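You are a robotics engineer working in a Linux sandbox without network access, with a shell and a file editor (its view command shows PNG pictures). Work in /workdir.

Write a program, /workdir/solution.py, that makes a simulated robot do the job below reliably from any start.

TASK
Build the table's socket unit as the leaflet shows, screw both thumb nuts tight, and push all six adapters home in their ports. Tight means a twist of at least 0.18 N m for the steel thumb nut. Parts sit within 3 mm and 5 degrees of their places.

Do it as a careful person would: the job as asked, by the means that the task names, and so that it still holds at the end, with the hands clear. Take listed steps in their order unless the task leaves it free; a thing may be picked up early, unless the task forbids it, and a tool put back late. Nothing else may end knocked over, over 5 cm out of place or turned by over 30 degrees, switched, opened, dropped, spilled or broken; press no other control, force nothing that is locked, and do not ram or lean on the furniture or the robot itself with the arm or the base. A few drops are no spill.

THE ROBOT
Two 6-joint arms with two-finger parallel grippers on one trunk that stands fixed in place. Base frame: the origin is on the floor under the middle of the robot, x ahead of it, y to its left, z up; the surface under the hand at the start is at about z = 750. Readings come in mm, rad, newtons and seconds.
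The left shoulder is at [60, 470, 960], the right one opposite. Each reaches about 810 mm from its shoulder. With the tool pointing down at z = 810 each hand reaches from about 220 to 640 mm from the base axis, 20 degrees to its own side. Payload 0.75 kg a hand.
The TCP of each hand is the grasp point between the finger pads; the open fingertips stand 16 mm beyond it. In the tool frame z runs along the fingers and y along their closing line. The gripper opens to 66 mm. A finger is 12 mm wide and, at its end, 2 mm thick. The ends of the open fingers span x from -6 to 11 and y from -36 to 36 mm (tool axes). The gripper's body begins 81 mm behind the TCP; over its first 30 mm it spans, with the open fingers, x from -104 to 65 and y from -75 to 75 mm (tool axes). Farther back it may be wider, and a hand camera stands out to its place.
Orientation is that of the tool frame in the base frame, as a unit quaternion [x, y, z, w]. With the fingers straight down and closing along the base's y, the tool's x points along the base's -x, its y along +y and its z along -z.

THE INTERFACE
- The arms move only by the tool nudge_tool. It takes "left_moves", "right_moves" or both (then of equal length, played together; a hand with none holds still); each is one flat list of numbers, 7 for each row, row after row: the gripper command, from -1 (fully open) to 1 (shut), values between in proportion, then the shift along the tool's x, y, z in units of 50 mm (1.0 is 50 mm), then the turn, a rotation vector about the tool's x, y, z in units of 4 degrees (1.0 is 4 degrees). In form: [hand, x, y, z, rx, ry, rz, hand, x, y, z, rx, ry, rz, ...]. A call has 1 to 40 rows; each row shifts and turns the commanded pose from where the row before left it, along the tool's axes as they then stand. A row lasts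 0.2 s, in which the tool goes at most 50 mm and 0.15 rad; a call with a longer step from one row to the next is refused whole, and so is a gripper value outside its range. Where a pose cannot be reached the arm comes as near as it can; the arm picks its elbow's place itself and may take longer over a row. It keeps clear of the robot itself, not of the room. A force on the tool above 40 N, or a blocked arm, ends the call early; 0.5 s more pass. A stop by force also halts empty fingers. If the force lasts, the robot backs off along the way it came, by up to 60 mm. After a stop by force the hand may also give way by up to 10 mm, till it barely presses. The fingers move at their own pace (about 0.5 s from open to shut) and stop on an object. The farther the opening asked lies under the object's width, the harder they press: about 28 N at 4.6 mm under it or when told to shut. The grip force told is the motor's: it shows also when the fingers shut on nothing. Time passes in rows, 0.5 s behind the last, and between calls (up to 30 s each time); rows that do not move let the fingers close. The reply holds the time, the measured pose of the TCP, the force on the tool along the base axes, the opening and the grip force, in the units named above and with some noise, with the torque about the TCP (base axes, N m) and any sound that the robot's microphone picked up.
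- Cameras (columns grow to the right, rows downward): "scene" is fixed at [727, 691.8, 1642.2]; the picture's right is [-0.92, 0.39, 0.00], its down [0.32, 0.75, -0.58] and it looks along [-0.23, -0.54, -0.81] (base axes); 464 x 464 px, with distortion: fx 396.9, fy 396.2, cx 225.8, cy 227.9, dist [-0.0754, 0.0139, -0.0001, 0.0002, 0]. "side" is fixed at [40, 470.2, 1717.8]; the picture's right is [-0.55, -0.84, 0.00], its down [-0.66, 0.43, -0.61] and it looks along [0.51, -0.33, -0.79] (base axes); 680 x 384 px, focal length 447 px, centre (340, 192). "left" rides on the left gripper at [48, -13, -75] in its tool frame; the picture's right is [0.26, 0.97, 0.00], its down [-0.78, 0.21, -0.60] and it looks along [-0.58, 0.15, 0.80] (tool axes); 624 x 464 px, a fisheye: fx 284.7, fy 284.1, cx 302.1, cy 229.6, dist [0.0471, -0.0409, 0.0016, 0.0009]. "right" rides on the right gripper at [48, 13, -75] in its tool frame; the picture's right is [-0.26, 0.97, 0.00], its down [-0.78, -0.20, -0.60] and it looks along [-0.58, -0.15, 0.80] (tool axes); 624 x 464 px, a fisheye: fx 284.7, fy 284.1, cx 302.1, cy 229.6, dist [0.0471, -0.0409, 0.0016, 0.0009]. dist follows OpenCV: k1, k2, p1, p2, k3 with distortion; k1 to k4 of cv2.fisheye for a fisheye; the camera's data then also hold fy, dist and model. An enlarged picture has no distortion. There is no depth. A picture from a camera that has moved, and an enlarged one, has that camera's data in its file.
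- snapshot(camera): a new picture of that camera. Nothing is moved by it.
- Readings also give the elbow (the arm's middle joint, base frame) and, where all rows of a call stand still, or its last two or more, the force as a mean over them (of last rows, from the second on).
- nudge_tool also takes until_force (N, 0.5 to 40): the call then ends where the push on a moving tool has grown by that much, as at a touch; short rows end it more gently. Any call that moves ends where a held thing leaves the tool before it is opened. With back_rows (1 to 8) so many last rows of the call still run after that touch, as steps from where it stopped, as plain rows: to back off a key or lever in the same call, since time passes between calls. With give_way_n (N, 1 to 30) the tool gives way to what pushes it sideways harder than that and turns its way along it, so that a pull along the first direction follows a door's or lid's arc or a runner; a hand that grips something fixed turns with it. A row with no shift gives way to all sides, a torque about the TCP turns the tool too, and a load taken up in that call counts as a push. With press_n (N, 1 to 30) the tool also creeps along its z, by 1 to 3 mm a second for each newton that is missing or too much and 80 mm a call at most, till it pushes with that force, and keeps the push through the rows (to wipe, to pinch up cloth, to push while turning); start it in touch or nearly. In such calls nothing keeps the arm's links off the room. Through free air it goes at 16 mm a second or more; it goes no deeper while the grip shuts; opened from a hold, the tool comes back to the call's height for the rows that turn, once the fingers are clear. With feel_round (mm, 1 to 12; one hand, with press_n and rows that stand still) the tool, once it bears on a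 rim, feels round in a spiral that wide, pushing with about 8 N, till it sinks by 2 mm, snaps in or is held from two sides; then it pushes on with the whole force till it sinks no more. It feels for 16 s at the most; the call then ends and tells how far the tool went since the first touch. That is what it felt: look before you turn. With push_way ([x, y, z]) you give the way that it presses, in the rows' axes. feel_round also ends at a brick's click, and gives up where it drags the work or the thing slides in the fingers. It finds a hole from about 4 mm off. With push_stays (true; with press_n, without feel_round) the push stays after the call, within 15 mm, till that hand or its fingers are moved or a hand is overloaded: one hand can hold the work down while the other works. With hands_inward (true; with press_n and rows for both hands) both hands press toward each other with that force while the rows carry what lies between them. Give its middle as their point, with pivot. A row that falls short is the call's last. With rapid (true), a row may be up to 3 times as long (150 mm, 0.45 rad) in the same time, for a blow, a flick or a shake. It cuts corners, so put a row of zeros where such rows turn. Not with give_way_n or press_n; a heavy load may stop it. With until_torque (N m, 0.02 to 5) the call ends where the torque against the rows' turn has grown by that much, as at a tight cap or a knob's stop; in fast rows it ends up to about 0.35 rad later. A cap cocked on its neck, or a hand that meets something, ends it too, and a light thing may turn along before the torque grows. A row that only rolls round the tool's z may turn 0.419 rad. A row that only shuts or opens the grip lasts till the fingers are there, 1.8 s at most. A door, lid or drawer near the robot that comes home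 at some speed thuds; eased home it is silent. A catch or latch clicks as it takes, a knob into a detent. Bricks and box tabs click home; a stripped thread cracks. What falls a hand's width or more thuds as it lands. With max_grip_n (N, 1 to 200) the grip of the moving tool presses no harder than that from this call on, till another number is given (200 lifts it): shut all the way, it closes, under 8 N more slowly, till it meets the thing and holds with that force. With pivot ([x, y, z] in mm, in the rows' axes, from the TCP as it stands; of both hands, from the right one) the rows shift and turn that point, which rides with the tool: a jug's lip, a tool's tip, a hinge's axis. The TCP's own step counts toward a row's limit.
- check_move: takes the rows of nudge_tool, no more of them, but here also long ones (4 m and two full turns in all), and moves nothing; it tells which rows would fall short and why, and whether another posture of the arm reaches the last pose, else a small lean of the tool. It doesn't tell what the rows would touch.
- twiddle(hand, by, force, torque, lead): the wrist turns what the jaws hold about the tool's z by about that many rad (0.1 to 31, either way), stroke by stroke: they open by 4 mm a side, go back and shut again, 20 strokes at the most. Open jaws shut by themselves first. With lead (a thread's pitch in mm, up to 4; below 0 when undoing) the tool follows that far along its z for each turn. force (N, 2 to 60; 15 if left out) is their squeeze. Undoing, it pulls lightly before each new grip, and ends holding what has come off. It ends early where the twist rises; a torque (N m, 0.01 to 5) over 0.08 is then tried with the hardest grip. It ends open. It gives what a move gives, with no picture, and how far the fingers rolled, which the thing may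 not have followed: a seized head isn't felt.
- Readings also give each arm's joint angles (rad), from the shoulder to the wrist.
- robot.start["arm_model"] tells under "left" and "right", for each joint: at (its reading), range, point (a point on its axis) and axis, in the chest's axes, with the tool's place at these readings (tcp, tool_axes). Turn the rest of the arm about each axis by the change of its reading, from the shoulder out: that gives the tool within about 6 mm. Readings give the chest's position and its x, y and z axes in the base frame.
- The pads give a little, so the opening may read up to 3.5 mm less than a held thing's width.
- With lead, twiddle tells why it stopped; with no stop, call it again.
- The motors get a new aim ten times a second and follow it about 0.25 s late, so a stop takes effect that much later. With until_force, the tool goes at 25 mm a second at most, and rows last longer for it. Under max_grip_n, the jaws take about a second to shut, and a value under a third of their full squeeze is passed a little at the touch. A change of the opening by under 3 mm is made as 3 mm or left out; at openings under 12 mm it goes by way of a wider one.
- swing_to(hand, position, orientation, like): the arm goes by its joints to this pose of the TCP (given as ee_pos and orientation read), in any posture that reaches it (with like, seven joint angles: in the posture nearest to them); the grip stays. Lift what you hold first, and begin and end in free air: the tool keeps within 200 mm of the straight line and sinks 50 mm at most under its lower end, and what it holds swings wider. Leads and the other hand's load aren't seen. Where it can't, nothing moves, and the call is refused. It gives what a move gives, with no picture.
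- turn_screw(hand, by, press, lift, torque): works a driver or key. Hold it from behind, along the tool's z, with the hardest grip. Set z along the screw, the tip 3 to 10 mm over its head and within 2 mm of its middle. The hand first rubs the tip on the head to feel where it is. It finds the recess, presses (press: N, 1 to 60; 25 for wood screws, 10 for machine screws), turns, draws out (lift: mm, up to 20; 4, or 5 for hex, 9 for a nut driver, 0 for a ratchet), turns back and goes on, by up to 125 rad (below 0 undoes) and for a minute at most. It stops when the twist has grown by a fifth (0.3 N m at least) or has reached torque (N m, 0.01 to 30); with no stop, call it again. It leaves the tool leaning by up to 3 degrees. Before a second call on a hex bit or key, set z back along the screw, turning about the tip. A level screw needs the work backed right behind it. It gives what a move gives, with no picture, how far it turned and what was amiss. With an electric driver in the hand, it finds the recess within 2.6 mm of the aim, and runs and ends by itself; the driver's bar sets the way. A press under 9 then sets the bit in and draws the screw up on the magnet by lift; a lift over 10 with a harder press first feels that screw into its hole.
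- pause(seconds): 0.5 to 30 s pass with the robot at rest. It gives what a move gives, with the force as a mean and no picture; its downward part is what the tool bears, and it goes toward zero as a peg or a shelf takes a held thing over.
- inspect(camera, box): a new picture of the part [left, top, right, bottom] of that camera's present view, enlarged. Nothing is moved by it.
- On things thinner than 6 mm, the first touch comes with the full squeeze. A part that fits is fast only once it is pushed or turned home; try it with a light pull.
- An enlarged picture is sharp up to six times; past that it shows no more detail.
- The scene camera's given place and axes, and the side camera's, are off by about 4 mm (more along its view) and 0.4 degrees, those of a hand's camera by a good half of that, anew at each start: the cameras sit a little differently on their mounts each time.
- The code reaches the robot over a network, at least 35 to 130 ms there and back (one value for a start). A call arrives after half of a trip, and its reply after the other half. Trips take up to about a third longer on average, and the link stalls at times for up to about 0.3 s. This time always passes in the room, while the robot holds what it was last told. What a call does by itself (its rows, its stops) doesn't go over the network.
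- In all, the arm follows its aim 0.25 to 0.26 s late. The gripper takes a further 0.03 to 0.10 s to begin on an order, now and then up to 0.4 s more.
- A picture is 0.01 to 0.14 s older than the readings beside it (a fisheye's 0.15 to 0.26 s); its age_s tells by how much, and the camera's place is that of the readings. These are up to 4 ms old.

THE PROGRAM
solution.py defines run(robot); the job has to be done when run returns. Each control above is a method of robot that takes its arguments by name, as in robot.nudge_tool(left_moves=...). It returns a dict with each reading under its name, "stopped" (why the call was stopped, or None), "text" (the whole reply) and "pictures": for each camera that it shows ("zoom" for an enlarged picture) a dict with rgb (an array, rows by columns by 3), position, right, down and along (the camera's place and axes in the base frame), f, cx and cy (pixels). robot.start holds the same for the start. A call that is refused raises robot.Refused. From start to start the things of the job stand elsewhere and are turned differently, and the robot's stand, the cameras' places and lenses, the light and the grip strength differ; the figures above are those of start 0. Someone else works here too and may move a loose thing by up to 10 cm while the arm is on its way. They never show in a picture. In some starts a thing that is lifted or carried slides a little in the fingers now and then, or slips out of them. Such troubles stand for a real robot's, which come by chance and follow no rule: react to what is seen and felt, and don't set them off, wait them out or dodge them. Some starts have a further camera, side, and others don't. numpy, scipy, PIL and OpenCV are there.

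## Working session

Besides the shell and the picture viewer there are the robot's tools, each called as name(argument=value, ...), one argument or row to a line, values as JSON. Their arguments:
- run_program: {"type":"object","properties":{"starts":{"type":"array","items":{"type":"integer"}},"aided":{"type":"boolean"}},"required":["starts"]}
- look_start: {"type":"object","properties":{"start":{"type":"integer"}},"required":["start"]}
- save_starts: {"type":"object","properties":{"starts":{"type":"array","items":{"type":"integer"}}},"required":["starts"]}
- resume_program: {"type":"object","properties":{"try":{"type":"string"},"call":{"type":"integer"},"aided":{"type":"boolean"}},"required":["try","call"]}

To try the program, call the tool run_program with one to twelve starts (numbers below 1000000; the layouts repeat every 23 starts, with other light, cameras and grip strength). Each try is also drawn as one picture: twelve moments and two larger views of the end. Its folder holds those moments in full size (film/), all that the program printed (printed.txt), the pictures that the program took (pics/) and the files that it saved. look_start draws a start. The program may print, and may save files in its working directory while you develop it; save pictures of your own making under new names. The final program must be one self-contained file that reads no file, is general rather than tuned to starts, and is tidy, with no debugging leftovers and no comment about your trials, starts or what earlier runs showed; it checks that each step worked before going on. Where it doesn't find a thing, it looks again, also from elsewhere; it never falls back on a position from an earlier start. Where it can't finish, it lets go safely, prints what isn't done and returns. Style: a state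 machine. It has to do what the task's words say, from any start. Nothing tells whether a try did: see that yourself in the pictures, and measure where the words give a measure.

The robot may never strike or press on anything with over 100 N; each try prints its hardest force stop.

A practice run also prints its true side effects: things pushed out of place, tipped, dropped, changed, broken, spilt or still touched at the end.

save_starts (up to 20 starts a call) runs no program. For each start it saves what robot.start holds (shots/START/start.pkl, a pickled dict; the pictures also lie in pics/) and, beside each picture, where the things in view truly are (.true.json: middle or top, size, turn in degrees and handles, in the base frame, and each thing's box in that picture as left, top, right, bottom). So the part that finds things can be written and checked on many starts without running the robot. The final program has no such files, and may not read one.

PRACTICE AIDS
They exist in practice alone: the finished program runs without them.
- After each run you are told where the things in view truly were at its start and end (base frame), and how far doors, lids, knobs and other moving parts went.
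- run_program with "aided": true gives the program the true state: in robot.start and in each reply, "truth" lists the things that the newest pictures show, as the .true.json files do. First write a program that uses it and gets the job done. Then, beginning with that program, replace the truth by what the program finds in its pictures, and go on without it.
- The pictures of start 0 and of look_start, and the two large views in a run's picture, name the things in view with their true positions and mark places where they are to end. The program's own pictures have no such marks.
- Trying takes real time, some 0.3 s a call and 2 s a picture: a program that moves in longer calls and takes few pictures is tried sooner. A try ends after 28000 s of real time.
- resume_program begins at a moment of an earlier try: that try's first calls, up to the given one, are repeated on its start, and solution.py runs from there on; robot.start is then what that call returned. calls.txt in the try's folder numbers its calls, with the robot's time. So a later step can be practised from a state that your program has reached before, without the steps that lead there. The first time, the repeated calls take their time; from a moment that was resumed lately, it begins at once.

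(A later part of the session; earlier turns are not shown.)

```bash
cd /workdir; cat src/80_hands.py src/85_nuts.py
```

```text
# ---------------------------------------------------------------- taking parts, laying them down, fitting them in

EMPTY, PAD_GIVE, POOR_HOLD = 3.0, 1.2, 9.0
HAND_TURNS = [hand_pointing(rad(yaw), rad(tilt)) @ turn(X, rad(lean)) for yaw in range(0, 360, 15)
              for tilt in range(-60, 61, 10) for lean in range(-45, 46, 15) if np.cos(rad(tilt)) * np.cos(rad(lean)) > 0.49]


def entry_height(part):
    """How high above its seat a part is when it first can bear on a rim."""
    if part.kind == "plug":
        return PLUGS[part.colour].tip
    return {"module": RIM - BAY_FLOOR, "hood": STUD_TOP - ROOF_TOP + HOOD_ROOF, "nut": STUD_TOP - ROOF_TOP}[part.kind]


def planning_height(part):
    """How high above its seat the fingers need to bring a part."""
    return {"module": 2.5, "hood": 0.0, "nut": 6.0, "plug": 0.0}[part.kind]


def held_crosswise(part, grasp, opening):
    """Whether the opening tells that the fingers hold a plug by its other pair of sides."""
    if part.kind != "plug" or grasp.width not in PLUGS[part.colour][:2]:
        return False
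    other = sum(PLUGS[part.colour][:2]) - grasp.width
    return abs(opening + PAD_GIVE - other) < min(abs(opening + PAD_GIVE - grasp.width) - 0.6, 1.0)


class Hands(Lookout):
    """What the hands can do with a part."""

    def take(self, step):
        part, arm, grasp, rig = step.part, step.arm, step.grasp, self.rig
        twist = inverse(part.pose) @ step.source
        play, _ = finger_room(self.obstacles(part), own_obstacle(part, part.pose), step.source @ grasp.pose, grasp.width)
        opening = min(grasp.width + 2 * play, FULL_OPENING)
        arm.set_grip(opening)
        self.travel(arm, step.source @ grasp.pose @ shift(z=-HOVER))
        if not self.look_again(arm, part):
            part.lose(part.centre)
            raise Trouble(f"the {part.name} isn't where it was")
        if not still_possible(arm, grasp, part.pose @ twist, self.obstacles(part), own_obstacle(part, part.pose)):
            raise Trouble(f"the {part.name} needs another grasp")
        part.failed_grasps.append(grasp)
        if not self.reach_round(arm, part.pose @ twist @ grasp.pose, (opening - grasp.width) / 2):
            raise Trouble(f"the fingers didn't get round the {part.name}")
        rig.set_opening(arm, 0)
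        if not -4.0 < arm.opening - grasp.width < 6.0 + 25 * norm(rotvec(twist)):
            rig.set_opening(arm, min(opening, arm.opening + 8) if part.kind == "hood" else opening)
            raise Trouble(f"the fingers missed the {part.name}")
        guesses = [inverse(arm.tool) @ pose for pose in (part.pose @ twist, part.pose)]
        for hold in guesses:
            hold[1, 3] -= apply(hold @ grasp.pose, (0, 0, PAD))[1]
        arm.load, arm.grasp, part.in_housing, part.fast = part, grasp, None, False
        arm.load_in_view = arm.first_in_view = inverse(arm.mount) @ guesses[0]
        shut = arm.tool
        for height, speed in ((16, 8), (LIFT, 20)):
            rig.glide(arm, moved(shut, (0, 0, height)), speed, free=False)
            self.check_hold(arm)
        if held_crosswise(part, grasp, arm.opening):
            arm.grasp = Grasp(inverse(QUARTER_TURN) @ grasp.pose, arm.opening + PAD_GIVE, grasp.cost)
            guesses = [hold @ QUARTER_TURN for hold in guesses]
            arm.load_in_view = arm.first_in_view = inverse(arm.mount) @ guesses[0]
        self.look_at_load(arm, others=[inverse(arm.mount) @ hold for hold in guesses[1:] if norm(rotvec(twist)) > 0.01])
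        part.failed_grasps.pop()

    def reach_round(self, arm, tool, play):
        """Brings the open fingers round a part, lining them up first if they have little play. Tells if they got there."""
        self.rig.glide(arm, tool @ shift(z=-22), 30)
        for distance in (20, 18.5):
            if abs((inverse(tool) @ arm.tool)[1, 3]) > 0.3 * play:
                self.rig.glide(arm, tool @ shift(z=-distance), 3)
        for distance, speed in ((7, 10), (0, 6)):
            self.rig.glide(arm, tool @ shift(z=-distance), speed)
        return (inverse(tool) @ arm.tool)[2, 3] > -6

    def check_hold(self, arm):
        """Makes sure that the fingers still hold their part, if only by a thinner piece of it."""
        if arm.opening < EMPTY:
            part = arm.load
            part.lose(apply(arm.tool @ self.hold(arm), part.middle))
            arm.load, part.dropped = None, True
            raise Trouble(f"the {part.name} has left the fingers")
        if arm.opening < arm.grasp.width - 5:
            arm.grasp = Grasp(arm.grasp.pose, arm.opening + PAD_GIVE, arm.grasp.cost + POOR_HOLD)

    def look_at_load(self, arm, others=()):
        """Finds out how the part lies in the fingers."""
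        self.check_hold(arm)
        part = arm.load
        for size in (1.25, 1.9):
            corners = part.middle + size * (part.corners - part.middle)
            picture = self.rig.picture(arm, apply(arm.tool @ self.hold(arm), corners))
            if self.fit_load(picture, others).support > 0.6:
                break

    def held_grasp(self, arm):
        """The grasp as it has turned out; it is the poorer, the more the part has slid."""
        pose, planned = inverse(self.hold(arm)), arm.grasp
        slid = norm(apply(pose, (0, 0, PAD)) - apply(planned.pose, (0, 0, PAD)))
        askew = angle_between(pose[:3, 1], planned.pose[:3, 1])
        return Grasp(pose, planned.width, planned.cost + (slid / 2.5) ** 2 + (askew / rad(1.5)) ** 2)

    def let_go(self, arm, pose):
        """Opens the fingers and backs the hand away from a part that stays in this pose."""
        part, rig = arm.load, self.rig
        tool = pose @ inverse(self.hold(arm))
        play, _ = finger_room(self.obstacles(part), Obstacles([], table=False), tool, arm.grasp.width, True)
        rig.sync(arm)
        rig.set_opening(arm, arm.opening + 1 + 2 * play)
        arm.load, part.pose = None, pose
        self.back_off(arm)

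    def back_off(self, arm):
        self.rig.glide(arm, moved(arm.tool @ shift(z=-20), (0, 0, 2)), 10, free=False)
        self.rig.glide(arm, moved(arm.tool @ shift(z=20 - HOVER), (0, 0, 5)), 20, rest=1, free=False)

    def withdraw(self, arm):
        """Lifts a hand that is low among the things: an empty one along its fingers, a laden one straight up."""
        if arm.load is not None:
            self.check_hold(arm)
            height = apply(arm.tool @ self.hold(arm), arm.load.corners)[:, 2].min() - TABLE_Z
            if height < 70:
                self.rig.glide(arm, moved(arm.tool, (0, 0, max(70 - height, 15))), 10, rest=1, free=False)
            self.look_at_load(arm)
        elif self.obstacles().gaps(arm.tool, hand_balls(arm.opening))[0] < 15:
            self.back_off(arm)
        if self.surveyed:
            self.housing_may_have_slid(0.7, 2.0)

    def put_away(self, arm):
        """Leaves the held part on a free spot of the table, as nearly on a face as the hand can, to be found anew."""
        part, hold = arm.load, self.hold(arm)
        points = {tuple(np.round(apply(spot, part.middle)[:2])) for spot in self.spots(part)}
        poses = np.array([part.resting(turned @ frame(hold[:3, :3]), x, y, 0.0, TABLE_Z + drop)
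                          for turned in HAND_TURNS for x, y in points for drop in (0, 6)])
        tools, drops = poses @ inverse(hold), np.tile((0, 0.3), len(poses) // 2)
        upright = np.clip(poses[:, 2, 2], -1, 1)
        askew = np.abs(np.arcsin(upright)) if part.kind == "plug" else np.arccos(upright)
        room = arm.room_left(ways_in_and_out(tools)).min(1)
        costs = np.where(room > 0, 2 * askew + np.abs(tools[:, 2, 1]) + 0.5 * np.exp(-np.abs(room) / 0.1) + drops, np.inf)
        index = first_clear(shift(z=3) @ tools, costs, self.obstacles(), self.balls(arm), 2.0)
        if index is None:
            raise Trouble(f"there is nowhere to put the {part.name}", 4)
        self.lay_down(arm, poses[index])
        part.lose(part.centre)

    def lay_down(self, arm, spot):
        self.travel(arm, self.tool_over(arm, spot, LIFT))
        self.look_at_load(arm)
        tool = self.tool_over(arm, spot, 0)
        self.rig.glide(arm, moved(tool, (0, 0, 10)), 15, free=False)
        self.check_hold(arm)
        self.rig.press(arm, moved(tool, (0, 0, -3)), 4, apply(spot, arm.load.middle), 6)
        self.let_go(arm, moved(spot, (arm.tool[:3, 3] - tool[:3, 3]) * (1, 1, 0)))

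    def tool_over(self, arm, seat, height):
        return moved(seat, (0, 0, height)) @ inverse(self.hold(arm))

    def offset(self, arm, seat):
        """Where the held part is against its seat: how far beside it, and how high above it."""
        x, y, z = (inverse(seat) @ arm.tool @ self.hold(arm))[:3, 3]
        return np.hypot(x, y), z

    def sight_seat(self, arm, own_seat):
        """Where a seat lies as the camera sees it from here."""
        self.look_at_load(arm)
        picture = self.rig.picture(arm, apply(self.housing, HOUSING_CORNERS))
        housing = self.fit_housing(picture, self.load_solids(picture))
        return (self.housing if housing is None else housing) @ own_seat

    def push(self, arm, seat, height, newtons):
        """Pushes the held part down toward a height over its seat; returns the height that it has got to."""
        self.rig.press(arm, self.tool_over(arm, seat, height), newtons, seat[:3, 3])
        self.check_hold(arm)
        return self.offset(arm, seat)[1]

    def sink(self, arm, seat, newtons):
        """Pushes the held part down for as long as it gives way; returns the height that it has got to."""
        height = self.offset(arm, seat)[1]
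        for _ in range(8):
            before, height = height, self.push(arm, seat, max(height - 3, 0), newtons)
            if before - height < 0.8 or before < 3 or self.rig.snapped():
                break
        return height

    def feel(self, arm, seat):
        self.rig.feel(arm, 9, 3)
        self.check_hold(arm)
        arm.first_in_view = arm.load_in_view
        return self.offset(arm, seat)

    def start_in(self, arm, own_seat):
        """Gets the held part past the rim of its place. Returns the seat's pose in the room."""
        part, rig = arm.load, self.rig
        entry, seat = entry_height(part), self.housing @ own_seat
        self.travel(arm, self.tool_over(arm, seat, LIFT + 3))
        self.look_at_load(arm)
        for attempt in range(4):
            if attempt:
                rig.glide(arm, moved(arm.tool, (0, 0, max(entry + 8 - self.offset(arm, seat)[1], 5))), 8, free=False)
                self.housing_may_have_slid(0.3, 1.0)
            self.check_hold(arm)
            rig.glide(arm, self.tool_over(arm, seat, entry + 20), 15)
            rig.glide(arm, self.tool_over(arm, seat, entry + 13), 6, rest=1)
            seat = self.sight_seat(arm, own_seat)
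            goal = moved(seat, (0, 0, planning_height(part)))
            if not still_possible(arm, self.held_grasp(arm), goal, self.obstacles(), own_obstacle(part, goal), True):
                raise Trouble(f"the {part.name} has shifted in the fingers")
            for height in (9, 6, 3):
                rig.glide(arm, self.tool_over(arm, seat, entry + height), 4)
            rig.glide(arm, self.tool_over(arm, seat, entry - 1), 3, free=False)
            for newtons in (3, 6, 9) if part.kind == "plug" else (3,):
                if self.push(arm, seat, entry - 2, newtons) < entry - 4 and self.offset(arm, seat)[0] < 4:
                    return seat
            if self.offset(arm, seat)[0] < 2.2 + 0.5 * attempt:
                beside, height = self.feel(arm, seat)
                if height < entry - 4 and beside < 4.5:
                    return seat
        raise Trouble(f"the {part.name} doesn't go in")

    def insert(self, arm, own_seat):
        """Fits the held part into a seat and lets go of it. Tells whether it snapped in.

        Each try makes the hold count as a poorer one, so that a part that won't go in is taken anew."""
        part, rig = arm.load, self.rig
        rig.sounds.clear()
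        arm.grasp = arm.grasp._replace(cost=arm.grasp.cost + POOR_HOLD / 2)
        seat = self.start_in(arm, own_seat)
        if part.kind == "plug":
            for newtons in (10, 15, 20, 25, 30):
                if rig.snapped():
                    self.push(arm, seat, self.offset(arm, seat)[1] - 1, newtons)
                    break
                if self.sink(arm, seat, newtons) < -5:
                    break
        else:
            for _ in range(4):
                if self.sink(arm, seat, 4) < planning_height(part) + 3.5:
                    break
                self.feel(arm, seat)
        snapped = part.kind == "plug" and rig.snapped()
        self.housing_may_have_slid(0.3, 1.0)
        seat = self.sight_seat(arm, own_seat)
        beside, height = self.offset(arm, seat)
        lean = angle_between((arm.tool @ self.hold(arm))[:3, 2], Z)
        deep_enough = entry_height(part) - 3.5 if part.kind == "plug" else planning_height(part) + 4.5
        if not snapped and (beside > 4.5 or height > deep_enough or lean > rad(9)):
            raise Trouble(f"the {part.name} doesn't go all the way in")
        part.in_housing = own_seat @ shift(z=max(height, 0) if part.kind in ("nut", "plug") and not snapped else 0)
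        self.let_go(arm, self.housing @ part.in_housing)
        return snapped

    def is_in_place(self, arm, part):
        """Looks whether a part stands in its seat. A loose nut or plug may be part of the way in: notes how far."""
        self.housing_may_have_slid(0.2, 0.7)
        housing = self.fit_housing(self.rig.picture(arm, apply(self.housing, HOUSING_CORNERS)))
        own_seat = shift(z=part.seats[0][2, 3] - part.in_housing[2, 3]) @ part.in_housing
        seat = (self.housing if housing is None else housing) @ own_seat
        most = entry_height(part) if part.kind in ("nut", "plug") and not part.fast else 0.0
        corners = part.middle + (1 + 6 / part.radius) * (part.corners - part.middle)
        height = self.height_in_seat(self.rig.picture(arm, apply(seat, np.r_[corners, corners + most * Z])), part, seat, most)
        if height is None:
            return False
        part.in_housing = own_seat @ shift(z=max(height, 0))
        part.pose = self.housing @ part.in_housing
        return True

    def height_in_seat(self, picture, part, seat, most):
        """How high, up to most, a part stands in a seat; None if it fits better elsewhere, or not at all."""
        solids, middle = self.solids(part), apply(seat, part.middle)
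        doubt = spread(shift(*middle), 0.4 if part.kind == "hood" else 1.5, (1.0, 1.0, 1.5))
        fits = [fit_shape(picture, part.seated_shape, moved(seat, height * Z), doubt, solids)
                for height in np.arange(0, most + 1, 3)]
        best = max(fits, key=lambda fit: fit.support - 0.004 * (fit.pose[2, 3] - seat[2, 3]))
        if part.kind in ("module", "plug"):
            free = self.fit_part(picture, part, [best.pose], 6, 4.0)
            best = free if free.support > best.support + 0.08 else best
        miss = apply(best.pose, part.middle) - middle
        too_dark = part.tone == "white" and picture.colours(picture.pixels(body_points(part, best.pose))[None]).mean() < 0.45
        astray = norm(miss[:2]) > 4.5 or not -5 < miss[2] < most + 5 or best.pose[2, 2] < np.cos(rad(8))
        return None if best.support < 0.52 or too_dark or astray else min(miss[2], most)

    def find_in_seat(self, part):
        """Looks whether a missing part that was last seen by its seat has dropped into it."""
        seat, last_seen = self.housing @ part.seats[0], part.last_seen
        if part.pose is None and last_seen is not None and norm((last_seen - seat[:3, 3])[:2]) < 40:
            part.pose, part.in_housing = seat, part.seats[0]
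            if not self.is_in_place(self.go_near(part), part):
                part.lose(last_seen)

    def press_home(self, plug):
        """Pushes on the top of a plug that stands in its port, with shut fingers. Tells whether it snapped in."""
        rig, top = self.rig, PLUGS[plug.colour].height
        tools = np.array([shift(z=top) @ hand_pointing(rad(yaw), rad(tilt)) @ shift(z=-16)
                          for yaw in range(0, 360, 15) for tilt in range(0, 41, 5)])
        home = self.housing @ shift(*plug.in_housing[:2, 3], plug.seats[0][2, 3])
        arm, tool = self.best_tool(home @ tools, hand_balls(0), self.obstacles(plug))
        arm.set_grip(0)
        self.travel(arm, moved(tool, (0, 0, LIFT)))
        housing = self.fit_housing(rig.picture(arm, apply(self.housing, HOUSING_CORNERS)))
        if housing is not None:
            tool = housing @ inverse(self.housing) @ tool
        height = plug.pose[2, 3] - home[2, 3]
        for rise, speed in ((15, 20), (8, 6), (4, 4)):
            rig.glide(arm, moved(tool, (0, 0, height + rise)), speed)
        rig.sounds.clear()
        for newtons in (3, 8, 14, 20, 25, 30, 33):
            last = rig.snapped()
            stopped = rig.press(arm, moved(tool, (0, 0, max(height - 2, 0))), newtons, apply(tool, (0, 0, 16)))
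            height = arm.tool[2, 3] - tool[2, 3]
            if stopped or last or height < -4:
                break
        rig.sync(arm)
        rig.glide(arm, moved(arm.tool, (0, 0, LIFT)), 15, rest=1, free=False)
        self.housing_may_have_slid(0.3, 1.0)
        return arm, rig.snapped()

    def best_tool(self, tools, balls, obstacles):
        """The arm and the one of the tool poses that is most upright, well within reach and clear."""
        rooms = np.array([arm.room_left(ways_in_and_out(tools)).min(1) for arm in self.arms])
        costs = np.where(rooms > 0, 10 * (1 + tools[:, 2, 2]) + np.exp(-np.abs(rooms) / 0.1), np.inf)
        index = first_clear(tools, costs.min(0), obstacles, balls, 2.0)
        if index is None:
            raise Trouble("no hand can get there")
        return self.arms[costs[:, index].argmin()], tools[index]
# ---------------------------------------------------------------- screwing the thumb nuts down

STROKE_STEP = 7.5
NUT_PLAY = 2 * NUT_RADIUS + 9
TIGHT, FIRM = 0.18, 0.25


def twist_felt(arm):
    """The torque against a clockwise turn of the tool, with the wrist's own friction in it."""
    return float(-arm.torque @ arm.tool[:3, 2])


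class Fitter(Hands):
    """Turns a nut stroke by stroke. Where the hand can't stand upright over a stud, it circles it aslant."""

    def stroke_for(self, nut):
        """An arm, and a row of its tool's poses that turns clockwise round a nut on its stud."""
        obstacles, stud = self.obstacles(nut), self.housing @ shift(*nut.seats[0][:2, 3])
        best = (np.inf, None, None)
        for arm, tilt, tips in itertools.product(self.arms, range(-40, 41, 5), (5.0, 9.0)):
            level = ROOF_TOP + tips + (16 - PAD) * np.cos(rad(tilt)) + 5.5 * np.sin(rad(abs(tilt)))
            tools = np.array([stud @ pinch((0, 0, level), yaw, tilt) for yaw in np.arange(360, -181, -STROKE_STEP)])
            room = arm.room_left(ways_in_and_out(tools)).min(1)
            room[room > 0] *= obstacles.gaps(tools[room > 0], hand_balls(NUT_PLAY), 5) > 1
            joints = arm.joints_for(tools)
            for count in (17, 13, 11, 9, 7):
                rooms, rows = sliding_window_view(room, count).min(1), sliding_window_view(joints, count, 0)
                even = (rooms > 0.01) & (np.nan_to_num(np.abs(np.diff(rows)), nan=9).max((1, 2)) < 0.4)
                costs = ((tilt / 25) ** 2 + np.exp(-np.abs(rooms) / 0.08) + 14 / count + 0.08 * tips
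                         + 8 * np.ptp(rows[:, 1], axis=1))
                first = np.where(even, costs, np.inf).argmin()
                if even[first] and costs[first] < best[0]:
                    best = (costs[first], arm, tools[first:first + count])
        if best[1] is None:
            raise Trouble(f"the {nut.name} is out of reach")
        return best[1:]

    def grip_nut(self, arm, nut, tool, way_there):
        """Comes down on the nut from the end of a way, and shuts the fingers on it."""
        down = [arm.joints_for(moved(tool, (0, 0, height))) for height in (5, 3, 1.5, 0.5, 0)]
        self.rig.follow(arm, [*way_there, *down])
        self.rig.set_opening(arm, 0)
        if abs(arm.opening + PAD_GIVE - 2 * NUT_RADIUS) > 2:
            if arm.opening < 2 * HUB_RADIUS - 5:
                nut.lose(nut.centre)
            self.rig.set_opening(arm, NUT_PLAY)
            raise Trouble(f"the fingers missed the {nut.name}")

    def run_down(self, arm, tools):
        """Makes one stroke. Returns the twist at its end, or None if a rising twist has stopped it."""
        path = list(arm.joints_for(tools))
        stopped = self.rig.wind(arm, path[0], path[1:], 3.0, 1, until_torque=0.15)
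        return None if stopped else twist_felt(arm)

    def pull_tight(self, arm, tools, friction):
        """Turns on in small steps, over a whole ridge of the knurl, till the twist is firm. Returns its highest."""
        before, twists, highest = arm.joints_for(tools[0]), [0.0], 0.0
        for step in np.arange(1, 12) * 3 / STROKE_STEP:
            joints = arm.joints_for(between(tools[int(step)], tools[int(step) + 1], step % 1))
            if self.rig.wind(arm, before, [joints], 4.0, 2):
                break
            twists.append(twist_felt(arm) - friction)
            before, highest = joints, max(highest, np.mean(twists[-2:]))
            if highest > FIRM:
                break
        return highest

    def tighten(self, nut):
        """Turns a nut down its stud till two pulls in a row find it tight. Returns the arm that did it."""
        rig = self.rig
        arm, tools = self.stroke_for(nut)
        arm.set_grip(NUT_PLAY)
        self.travel(arm, tools[0] @ shift(z=-HOVER))
        housing = self.fit_housing(rig.picture(arm, apply(self.housing, HOUSING_CORNERS)))
        if housing is not None:
            tools = housing @ inverse(self.housing) @ tools
        raised = shift(z=7) @ tools
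        rig.glide(arm, raised[0] @ shift(z=-18), 20)
        way_there = rig.line(arm, arm.tool, raised[0], 8)
        free_twists, bearing, tight_pulls = [0.08], False, 0
        for _ in range(round(11 * 360 / STROKE_STEP / (len(tools) - 1))):
            self.grip_nut(arm, nut, tools[0], way_there)
            friction = np.median(free_twists)
            if bearing:
                twist = self.pull_tight(arm, tools, friction)
                bearing, tight_pulls = twist > 0.6 * TIGHT, (tight_pulls + 1) * (twist >= TIGHT)
            else:
                twist = self.run_down(arm, tools)
                bearing = twist is None or twist > friction + 0.15
                free_twists += [] if bearing else [twist]
            reached = np.abs(arm.joints_for(tools) - arm.joints).max(1).argmin()
            if bearing or not arm.aim_known:
                rig.sync(arm)
            rig.set_opening(arm, NUT_PLAY)
            if tight_pulls == 2:
                self.back_off(arm)
                self.housing_may_have_slid(2.0, 4.0)
                return arm
            way_there = list(arm.joints_for(raised[reached::-1]))
        raise Trouble(f"the {nut.name} doesn't get tight", 4)
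```

```bash
cd /workdir; cat src/90_job.py
```

```text
# ---------------------------------------------------------------- the job, as a state machine

class Job:
    """Each state is a method that does its step and returns the name of the next state."""

    PATIENCE, TRIES_A_HOLD = 12, 2

    def __init__(self, robot):
        self.hands = Fitter(robot)
        self.state = "calibrate"
        self.part = self.step = self.arm = None
        self.troubles, self.tries = {}, 0
        self.moved_aside = []
        self.calibrated, self.reviewed = [], False

    def run(self):
        while self.state != "end":
            try:
                self.state = getattr(self, self.state)()
            except (Trouble, Blocked, np.linalg.LinAlgError) as trouble:
                self.state = self.note(trouble)

    def note(self, trouble):
        self.troubles.setdefault(self.part, []).extend([str(trouble)] * getattr(trouble, "weight", 1))
        if self.state in ("give_up", "finish"):
            return "finish" if self.state == "give_up" else "report"
        return "recover" if len(self.troubles[self.part]) < self.PATIENCE else "give_up"

    def holder(self):
        return next((arm for arm in self.hands.arms if arm.load is not None), None)

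    def calibrate(self):
        for arm in self.hands.arms:
            if arm not in self.calibrated:
                self.hands.calibrate(arm)
                self.calibrated.append(arm)
        return "survey"

    def survey(self):
        self.hands.survey()
        return "choose"

    def choose(self):
        """The first part in the leaflet's order that isn't done, and what it needs next."""
        self.part = next((part for part in self.hands.parts if not part.done), None)
        if self.part is None:
            return "review"
        if self.holder() is not None:
            return "plan"
        if self.part.pose is None:
            return "find"
        return "plan" if self.part.in_housing is None else "check"

    def find(self):
        if self.part.dropped:
            self.hands.find_in_seat(self.part)
        self.hands.find([self.part], self.part.last_seen)
        self.hands.find_in_seat(self.part)
        if self.part.pose is None:
            raise Trouble(f"the {self.part.name} wasn't found", 4)
        return "choose"

    def plan(self):
        """Finds the next carry: of the part itself, or of one that is in its way."""
        hands, arm = self.hands, self.holder()
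        if arm is not None:
            hands.check_hold(arm)
            arm.grasp = hands.held_grasp(arm)
        for part in self.candidates() if arm is None else [arm.load]:
            steps = self.carries(part, arm)
            if steps is not None:
                self.step, self.arm = steps[0], steps[0].arm
                if arm is None:
                    return "take"
                if not self.step.last or part is not self.part:
                    return "lay_down"
                if self.tries < self.TRIES_A_HOLD:
                    return "insert"
        if arm is not None:
            return "put_away"
        self.part.lose(self.part.centre)
        raise Trouble(f"no way was found to handle the {self.part.name}")

    def candidates(self):
        """The parts to take next: those that lean on this one or lie by its seat, itself, or else its neighbours."""
        part, hands = self.part, self.hands
        by_seat = hands.neighbours(part, hands.housing @ part.seats[0], 4)
        leaning = [other for other in hands.neighbours(part, part.pose, 5) if other.leans()]
        near = [other for other in hands.neighbours(part, part.pose, 40) if other not in self.moved_aside]
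        return [other for other in by_seat + leaning if other not in self.moved_aside] + [part] + near[:2]

    def carries(self, part, arm):
        hands, held = self.hands, None if arm is None else (arm, arm.grasp)
        if part is not self.part:
            return plan_carries(part, hands.arms, hands.spots(part, aside=True), [], hands.obstacles(part), held)
        goals = [moved(hands.housing @ seat, (0, 0, planning_height(part))) for seat in part.seats]
        return plan_carries(part, hands.arms, goals, hands.spots(part), hands.obstacles(part), held)

    def take(self):
        self.tries = 0
        self.hands.take(self.step)
        return "plan"

    def lay_down(self):
        self.hands.lay_down(self.arm, self.step.goal)
        if self.step.part is not self.part:
            self.moved_aside.append(self.step.part)
        return "choose"

    def put_away(self):
        part = self.holder().load
        self.hands.put_away(self.holder())
        raise Trouble(f"the {part.name} couldn't be fitted as it was held")

    def insert(self):
        self.tries += 1
        goal = inverse(self.hands.housing) @ self.step.goal
        self.part.fast = self.hands.insert(self.arm, min(self.part.seats, key=lambda seat: norm(seat[:3, 0] - goal[:3, 0])))
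        return "check"

    def check(self):
        """Looks whether the part is in its seat; if it doesn't seem so, once more from a better place."""
        part, hands = self.part, self.hands
        at_hand = self.arm is not None and (hands.in_reach_of_view(self.arm, part) or hands.in_plain_view(self.arm, part))
        if not (at_hand and hands.is_in_place(self.arm, part)):
            self.arm = hands.go_near(part)
            if not hands.is_in_place(self.arm, part):
                self.doubt_place(part)
                raise Trouble(f"the {part.name} isn't in its place", 2)
        if part.kind in ("nut", "plug") and not part.fast:
            return "tighten" if part.kind == "nut" else "press_home"
        part.done = True
        return "choose"

    def doubt_place(self, part):
        """Decides how to go on with a part that isn't seen in its seat. One that may be fast is never pulled at."""
        if part.kind == "nut" and part.fast:
            part.fast = False
        elif part.kind == "nut" or part.fast or not self.hands.look_again(self.arm, part):
            part.lose(part.centre)
        else:
            part.in_housing = None

    def tighten(self):
        self.arm, self.part.fast = self.hands.tighten(self.part), True
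        return "check"

    def press_home(self):
        self.arm, self.part.fast = self.hands.press_home(self.part)
        if not self.part.fast:
            self.part.in_housing = None
            raise Trouble(f"the {self.part.name} doesn't snap in", 2)
        return "check"

    def review(self):
        """Has each adapter checked once more, as later ones may have disturbed it."""
        if self.reviewed:
            return "finish"
        self.reviewed = True
        for part in self.hands.parts:
            part.done = part.kind != "plug"
        return "choose"

    def recover(self):
        """Gets the hands out from among the things, to start afresh."""
        for arm in self.hands.arms:
            self.hands.withdraw(arm)
        if len(self.calibrated) < len(self.hands.arms):
            return "calibrate"
        return "choose" if self.hands.surveyed else "survey"

    def give_up(self):
        arm = self.holder()
        if arm is not None:
            self.hands.withdraw(arm)
            self.hands.put_away(arm)
        return "finish"

    def finish(self):
        for arm in self.hands.arms:
            self.hands.withdraw(arm)
            self.hands.swing(arm, PARKED, 0)
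        return "report"

    def report(self):
        left = [part.name for part in self.hands.parts if not part.done]
        if left:
            print(f"Not done: {', '.join(left)}. The last trouble: {self.troubles[self.part][-1]}.")
        else:
            print("The socket unit is built, both nuts are tight and all six adapters are home.")
        return "end"


def run(robot):
    Job(robot).run()
```

```bash
cd /workdir/dev; cat tr.py | head -150; cat nz.py; cat lg.py; cat res.py
```

```text
"tracing harness round the real program"
from world import *
import functools,copy
def deg(T): return np.degrees(rotvec(T))
def txt(r): return ' | '.join(l for l in r['text'].split('\n') if l and not any(l.startswith(k) for k in('left_','right_','chest','time_s','stops so far','left joints','right joints')))[:150]
def now(): return '%6.1f'%G.get('t',0)
def relseat(b,arm):
    if arm.load is None: return ''
    W=arm.tool@b.hold(arm); S=G.get('seat')
    if S is None or norm(S[:2,3]-W[:2,3])>25: return 'at '+str(W[:3,3].round())
    return 'rel '+fp(inverse(S)@W)
def tru(b,part,pose=None):
    spy=G['spy']; pose=part.pose if pose is None else pose
    if not getattr(spy,'things',None) or pose is None: return ''
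    lo,hi=part.corners.min(0),part.corners.max(0); c=apply(pose,(lo+hi)/2)
    t=min(spy.things,key=lambda t:norm(np.subtract(t['centre'],c))); return f"TRUE {t['name']} {t['centre']} y{t['yaw']} t{t['tilt']}"
def wrap_(cls,name,after):
    f=getattr(cls,name); f=getattr(f,'__wrapped__',f)
    @functools.wraps(f)
    def g(s,*a,**k):
        r=f(s,*a,**k); after(s,r,*a,**k); return r
    setattr(cls,name,g)
def addfit(picture,shape,pose):
    if getattr(picture,'kept',None) is not None and pose is not None: G['pics'][picture.kept].fits.append((shape,pose))
def trunut(): return ''
def install():
    def on_call(s,r,control,**k):
        G['t']=r.get('time_s') or G.get('t',0); x=txt(r) if control not in('snapshot','inspect') else ''
        if x and G.get('verbose',1): print(now(),'      !',control,x)
    wrap_(Rig,'call',on_call)
    def on_pic(s,P,arm,*a,**k):
        j=G.get('job'); keep(P,f"{j.state} {j.part.name if j.part else ''}" if j else ''); P.kept=len(G['pics'])-1; Q=G['pics'][-1]; Q.fits=[]; Q.arm.load=Q.arm.grasp=None
        Q.rgb=cv2.imencode('.jpg',Q.rgb,[1,95])[1]
    wrap_(Rig,'picture',on_pic)
    B=lambda:G['job'].hands
    def on_part(s,f,P,part,poses,*a,**k):
        addfit(P,part.name,f.pose); print(now(),f'    #{P.kept} {part.name} sup {f.support:.2f} n {f.count} moved',f.pose[:3,3]-poses[0][:3,3],deg(f.pose@inverse(poses[0])).round(1),tru(s,part,f.pose))
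    wrap_(Bench,'fit_part',on_part)
    f0=getattr(Bench.fit_load,'__wrapped__',Bench.fit_load)
    def fit_load(s,P,*a,**k):
        arm=P.arm; old=s.hold(arm); f=f0(s,P,*a,**k); d=shift(z=-PAD)@arm.mount@inverse(P.pose)@f.pose@inverse(old)@shift(z=PAD); addfit(P,arm.load.name,f.pose)
        print(now(),f'    #{P.kept} load sup {f.support:.2f} n {f.count} change',fp(d),'w %.1f'%arm.opening,tru(s,arm.load,f.pose)); return f
    fit_load.__wrapped__=f0; Bench.fit_load=fit_load
    def on_h(s,H,P,*a,**k):
        addfit(P,'housing',H); print(now(),f'    #{P.kept} housing',None if H is None else fp(inverse(s.housing)@H))
    wrap_(Bench,'fit_housing',on_h)
    def on_ident(s,r,arm,spot,parts): print(now(),'  identify',parts[0].tone,spot[:2],'->',[r.name] if r else [])
    wrap_(Lookout,'identify',on_ident)
    wrap_(Lookout,'go_near',lambda s,r,part:print(now(),'  near',part.name))
    wrap_(Lookout,'search_view',lambda s,r,arm:print(now(),'  view',arm.name,(arm.tool@arm.mount)[:3,3].round(),'missing',[p.name for p in s.missing()]))
    def on_seat(s,S,arm,*a,**k): G['seat']=S; print(now(),'    seat',relseat(s,arm))
    wrap_(Hands,'sight_seat',on_seat)
    def on_glide(s,r,arm,goal,speed=30,*a,**k):
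        if speed<=6: print(now(),'    crept',(arm.tool[:3,3]-goal[:3,3]).round(1),deg(arm.tool@inverse(goal)).round(1),relseat(B(),arm))
    wrap_(Rig,'glide',on_glide)
    wrap_(Rig,'press',lambda s,r,arm,goal,n,*a,**k:print(now(),f'    press {n}',relseat(B(),arm),'F',arm.force.round()))
    wrap_(Rig,'feel',lambda s,r,arm,*a,**k:print(now(),'    feel',relseat(B(),arm),'F',arm.force.round()))
    def on_open(s,r,arm,o):
        if o==0: print(now(),f'    shut {arm.opening} {arm.squeeze}')
    wrap_(Rig,'set_opening',on_open)
    def on_wind(s,r,arm,start,path,*a,**k):
        d=arm.tool@inverse(arm.pose_at(path[-1])); print(now(),'    stroke',len(path),'err',(arm.tool[:3,3]-arm.pose_at(path[-1])[:3,3]).round(1),'lag %.1f'%deg(d)[2],'tw %.0f'%(100*twist_felt(arm)),'w',arm.opening,'F',arm.force.round(),trunut())
    wrap_(Rig,'wind',on_wind)
    wrap_(Fitter,'stroke_for',lambda s,r,nut:print(now(),'  strokes',r[0].name,len(r[1]),'tilt %.0f'%np.degrees(np.arccos(-r[1][0,2,2])),'z %.1f'%r[1][0,2,3]))
    wrap_(Fitter,'pull_tight',lambda s,r,arm,tools,fr:print(now(),'  PULL %.0f friction %.0f'%(100*r,100*fr)))
    wrap_(Hands,'height_in_seat',lambda s,r,P,part,seat,most:(addfit(P,part.name,None if r is None else moved(seat,r*Z)),print(now(),f'    #{P.kept} height',None if r is None else round(r,1),tru(s,part,seat))))
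    wrap_(Hands,'is_in_place',lambda s,r,arm,part:r or print(now(),'  NOT IN PLACE',part.name))
def sdesc(st):
    T=st.goal@st.grasp.pose; S=st.source@st.grasp.pose; sl=lambda T:f"{np.degrees(np.arccos(-T[2,2].clip(-1,1))):.0f}{'H' if T[2,0]>0 else 'L'}"
    p=st.part; tw=np.degrees(norm(rotvec(inverse(p.pose)@st.source))) if G['job'].state=='take' else 0
    return f"{'' if p is G['job'].part else 'ASIDE '+p.name+' '}{st.arm.name} w{st.grasp.width:.0f} {sl(S)}{f'~{tw:.0f}' if tw>1 else ''}>{sl(T)} to {st.goal[:2,3].round()}"
def drive(job,spy,stop=lambda job:False):
    os.makedirs('ck',exist_ok=True); G['job']=job; G['spy']=job.hands.rig.robot=spy; install()
    while job.state!='end' and not stop(job):
        if job.state in('choose','put_away','insert','tighten','find','review','press_home'):
            os.makedirs('ck',exist_ok=True); pickle.dump(job,open(f'ck/{spy.n:04d}.pkl','wb'))
        if job.state not in('plan','choose'): print(now(),f'[{spy.n}] {job.state.upper()}',job.part.name if job.part else '',sdesc(job.step) if job.state in('take','insert','lay_down') else '')
        try: job.state=getattr(job,job.state)()
        except (Trouble,Blocked,np.linalg.LinAlgError) as t: print(now(),'  TROUBLE',t); job.state=job.note(t)
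    pickle.dump(job,open(f'ck/{spy.n:04d}.pkl','wb')); print(now(),f'[{spy.n}] stop',job.state)
def report(b,i):
    T=truth_list(i); E=[]
    for p in b.parts:
        if p.pose is None: print('R MISSING',p.name); continue
        lo,hi=p.corners.min(0),p.corners.max(0); c=apply(p.pose,(lo+hi)/2); t=min(T,key=lambda t:norm(c-t['centre']))
        E.append((p,t,c-t['centre'],np.degrees(np.arccos(p.pose[2,2].clip(-1,1)))))
    m=np.median([e[2] for e in E],0); print('R shift',m.round(1),'odd:',*[f"{p.name}={t['name']} {(e-m).round()} t{tl:.0f}/{t['tilt']};" for p,t,e,tl in E if norm(e-m)>6 or abs(tl-t['tilt'])>4 or (p.kind=='module')!=('module' in t['name'])])
    print('trays',[None if t.pose is None else fp(t.pose) for t in b.trays],'housing',fp(b.housing))
def reload_job(run,n):
    job=pickle.load(open(f'/workdir/runs/{run}/ck/{n:04d}.pkl','rb')); b=job.hands; b.housing_shape=housing_shape()
    for p,q in zip(b.parts,all_parts()):
        for k,v in q.__dict__.items():
            if k not in p.__dict__ or k in('shape','grasps','boxes','corners','middle','balls','radius','pieces','seats'): p.__dict__[k]=v
    job.__dict__.setdefault('tries',0)
    for a in b.arms:
        if 'first_in_view' not in a.__dict__: a.first_in_view=a.load_in_view
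    return job
"tool height at each nut grip, against the median"
import pickle,numpy as np,re,glob,sys
for d in sorted(glob.glob(f'/workdir/runs/{sys.argv[1]}*')):
    T=open(d+'/log.txt').read(); L=pickle.load(open(d+'/log.pkl','rb'))
    marks=[(int(m.group(1)),m.group(2),m.end()) for m in re.finditer(r'\[(\d+)\] ([A-Za-z_]+)',T)]
    for (a,s,p),(b,_,q) in zip(marks,marks[1:]):
        if s!='TIGHTEN': continue
        m=re.search(r'strokes (\w+) (\d+) tilt (\d+)',T[p:q])
        if not m: continue
        h=m.group(1); Z=[];W=[]
        for n,name,kw,r in L:
            if a<n<=b and name=='nudge_tool' and len(kw.get(h+'_moves',[]))==7 and kw[h+'_moves'][0]==1: Z.append(r[h+'_ee_pos']); W.append(r[h+'_width'])
        Z=np.array(Z); D=Z-np.median(Z,0)
        E=np.array([[float(x) for x in e.split()] for e in re.findall(r'stroke \d\d? err \[([^\]]*)\]',T[p:q])])
        print(d[-3:],h[0],'n',len(Z),'x',m.group(2),'t',m.group(3),'dz',np.percentile(D[:,2],[0,10,90,100]).round(1),'xy max %.1f'%np.linalg.norm(D[:,:2],axis=1).max(),'w min',min(W),'| stroke z',np.percentile(E[:,2],[0,50,100]).round(1),'last',E[-1])
"lg.py RUN [t0 [t1]] [-pattern to drop] [+pattern to keep only]"
import sys,re,glob
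a=sys.argv[2:]; nums=[float(x) for x in a if re.fullmatch(r'[\d.]+',x)]+[0,1e9][len([x for x in a if re.fullmatch(r'[\d.]+',x)]):]
drop=[x[1:] for x in a if x[0]=='-']; only=[x[1:] for x in a if x[0]=='+']
for f in sorted(glob.glob(f'/workdir/runs/{sys.argv[1]}*/log.txt')):
    print('==',f.split('/')[-2]); t=0
    for l in open(f):
        m=re.match(r'\s*(\d+\.\d) ',l); t=float(m.group(1)) if m else t
        if not nums[0]<=t<=nums[1] or re.search(r'! \w+ stops so far[^|]*$',l) or any(re.search(d,l) for d in drop): continue
        if only and not any(re.search(o,l) for o in only): continue
        l=re.sub(r'stops so far[^|]*\|','',l); l=re.sub(r'TRUE [a-z ]+','T',l); l=re.sub(r'(\d)\.0\b',r'\1',l); l=re.sub(r'(\d)\.(?=[ \]])',r'\1',l); l=re.sub(r'(\.\d)\d+',r'\1',l) if 'sup' not in l else re.sub(r'(?<!sup \d)(\.\d)\d+',r'\1',l)
        l=re.sub(r'nudge_tool the \w+ tool went since the first touch:','went',l); l=re.sub(r'stopped in row \d+ \(\w+ hand\):','stop:',l); l=re.sub(r'-0(?=[ \]])','0',l)
        print(re.sub(r'\s+',' ',l).replace('[ ','[').replace(' ]',']').replace(', ',' ').strip()[:150])
"res.py run ck [stop-expression]: writes a resume script as solution.py"
import sys
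run,n=sys.argv[1],int(sys.argv[2]); stop=sys.argv[3] if len(sys.argv)>3 else 'False'
open('/workdir/solution.py','w').write(f'''import sys; sys.path.insert(0,'/workdir/dev')
from tr import *
@logged
def run(robot):
    job=reload_job({run!r},{n}); spy=Spy(robot,{n}); job.reviewed=bool(job.reviewed); drive(job,spy,lambda j:{stop})
''')
```

```bash
cd /workdir/dev; python3 nz.py 032 | cut -c1-260 | head -60
```

```text
104 r n 39 x 9 t 15 dz [-4.7 -2.8  2.3  3. ] xy max 2.4 w min 23.9 | stroke z [-6.1 -1.2  2.5] last [-2.  -1.7 -4.3]
104 l n 27 x 13 t 0 dz [-2.4 -1.3  1.3  2.8] xy max 2.3 w min 24.2 | stroke z [-2.7 -0.2  2.6] last [0.6 0.1 1. ]
106 r n 54 x 7 t 30 dz [-3.5 -2.1  2.   3.4] xy max 2.5 w min 24.2 | stroke z [-4.4 -3.4  2.9] last [-1.2 -1.  -4.2]
106 l n 27 x 13 t 0 dz [-3.5 -2.5  2.1  3.4] xy max 3.3 w min 23.4 | stroke z [-5.3 -1.8  2.1] last [-0.5  2.  -3.3]
107 r n 27 x 13 t 0 dz [-1.9 -1.2  1.4  3.3] xy max 3.0 w min 24.0 | stroke z [-1.5  0.5  3.5] last [0.6 0.  2.5]
107 l n 29 x 13 t 0 dz [-5.  -2.8  2.2  4.5] xy max 3.1 w min 23.0 | stroke z [-5.4 -2.4  3.5] last [-1.5  1.1 -2.7]
108 r n 27 x 13 t 0 dz [-2.6 -1.5  2.5  3.1] xy max 2.8 w min 24.3 | stroke z [-3.9 -1.4  2.3] last [ 1.2 -0.3 -2.1]
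108 l n 27 x 13 t 0 dz [-2.9 -2.2  1.6  2.4] xy max 1.7 w min 23.9 | stroke z [-4.3 -2.   2. ] last [ 0.1  0.9 -4.3]
109 r n 27 x 13 t 0 dz [-4.2 -2.1  1.   1.7] xy max 1.5 w min 23.1 | stroke z [-4.5 -0.7  1.6] last [-0.1 -0.1 -0.7]
109 l n 27 x 13 t 0 dz [-3.6 -2.5  1.7  4.3] xy max 2.0 w min 24.1 | stroke z [-3.3  0.7  3.9] last [-0.  -0.3  2.9]
110 r n 27 x 13 t 0 dz [-1.9 -1.3  1.4  2.3] xy max 2.1 w min 24.1 | stroke z [-3.3 -0.8  1.3] last [-1.5 -1.6 -2. ]
110 l n 27 x 13 t 0 dz [-2.2 -1.4  2.2  3.1] xy max 2.1 w min 24.1 | stroke z [-2.7 -0.3  2.6] last [ 1.2 -0.5  1.8]
111 r n 27 x 13 t 0 dz [-3.2 -2.3  1.5  2.2] xy max 3.0 w min 24.2 | stroke z [-5.3 -1.3  1.2] last [ 0.4 -1.5 -3.6]
111 l n 8 x 13 t 0 dz [-3.1 -3.1  3.3  3.7] xy max 2.7 w min 23.0 | stroke z [-5.7 -5.5  0.4] last [-2.3  0.9 -5.7]
112 r n 27 x 13 t 0 dz [-2.  -1.1  1.5  2.3] xy max 2.8 w min 24.1 | stroke z [-2.1 -0.4  1.9] last [-2.7  0.4 -2.1]
112 l n 27 x 13 t 5 dz [-3.3 -1.1  1.5  3. ] xy max 1.9 w min 24.1 | stroke z [-4.5 -1.   1.9] last [-1.6  0.3 -0.9]
113 r n 27 x 13 t 0 dz [-2.4 -2.   2.1  2.9] xy max 2.6 w min 24.1 | stroke z [-4.1 -1.4  1.5] last [ 0.4 -0.7 -1.6]
113 l n 29 x 13 t 0 dz [-5.  -2.7  1.6  2.7] xy max 3.8 w min 23.0 | stroke z [-4.9 -1.2  2.2] last [-0.2  0.6 -2. ]
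114 r n 27 x 13 t 0 dz [-3.5 -0.9  1.1  1.6] xy max 2.5 w min 23.0 | stroke z [-4.5 -1.4  0.3] last [-1.2 -1.3 -1.4]
114 l n 27 x 13 t 0 dz [-2.1 -2.   1.2  2.7] xy max 1.6 w min 24.2 | stroke z [-2.8 -1.   1.5] last [-0.3  3.7 -2.1]
122 r n 27 x 13 t 0 dz [-2.6 -1.9  2.3  2.9] xy max 3.4 w min 24.1 | stroke z [-3.5 -2.   2.5] last [ 0.4  0.8 -3.5]
122 l n 27 x 13 t 0 dz [-4.3 -2.8  1.7  2.9] xy max 3.3 w min 24.1 | stroke z [-4.8 -1.   2. ] last [ 0.2 -0.3 -0.9]
```

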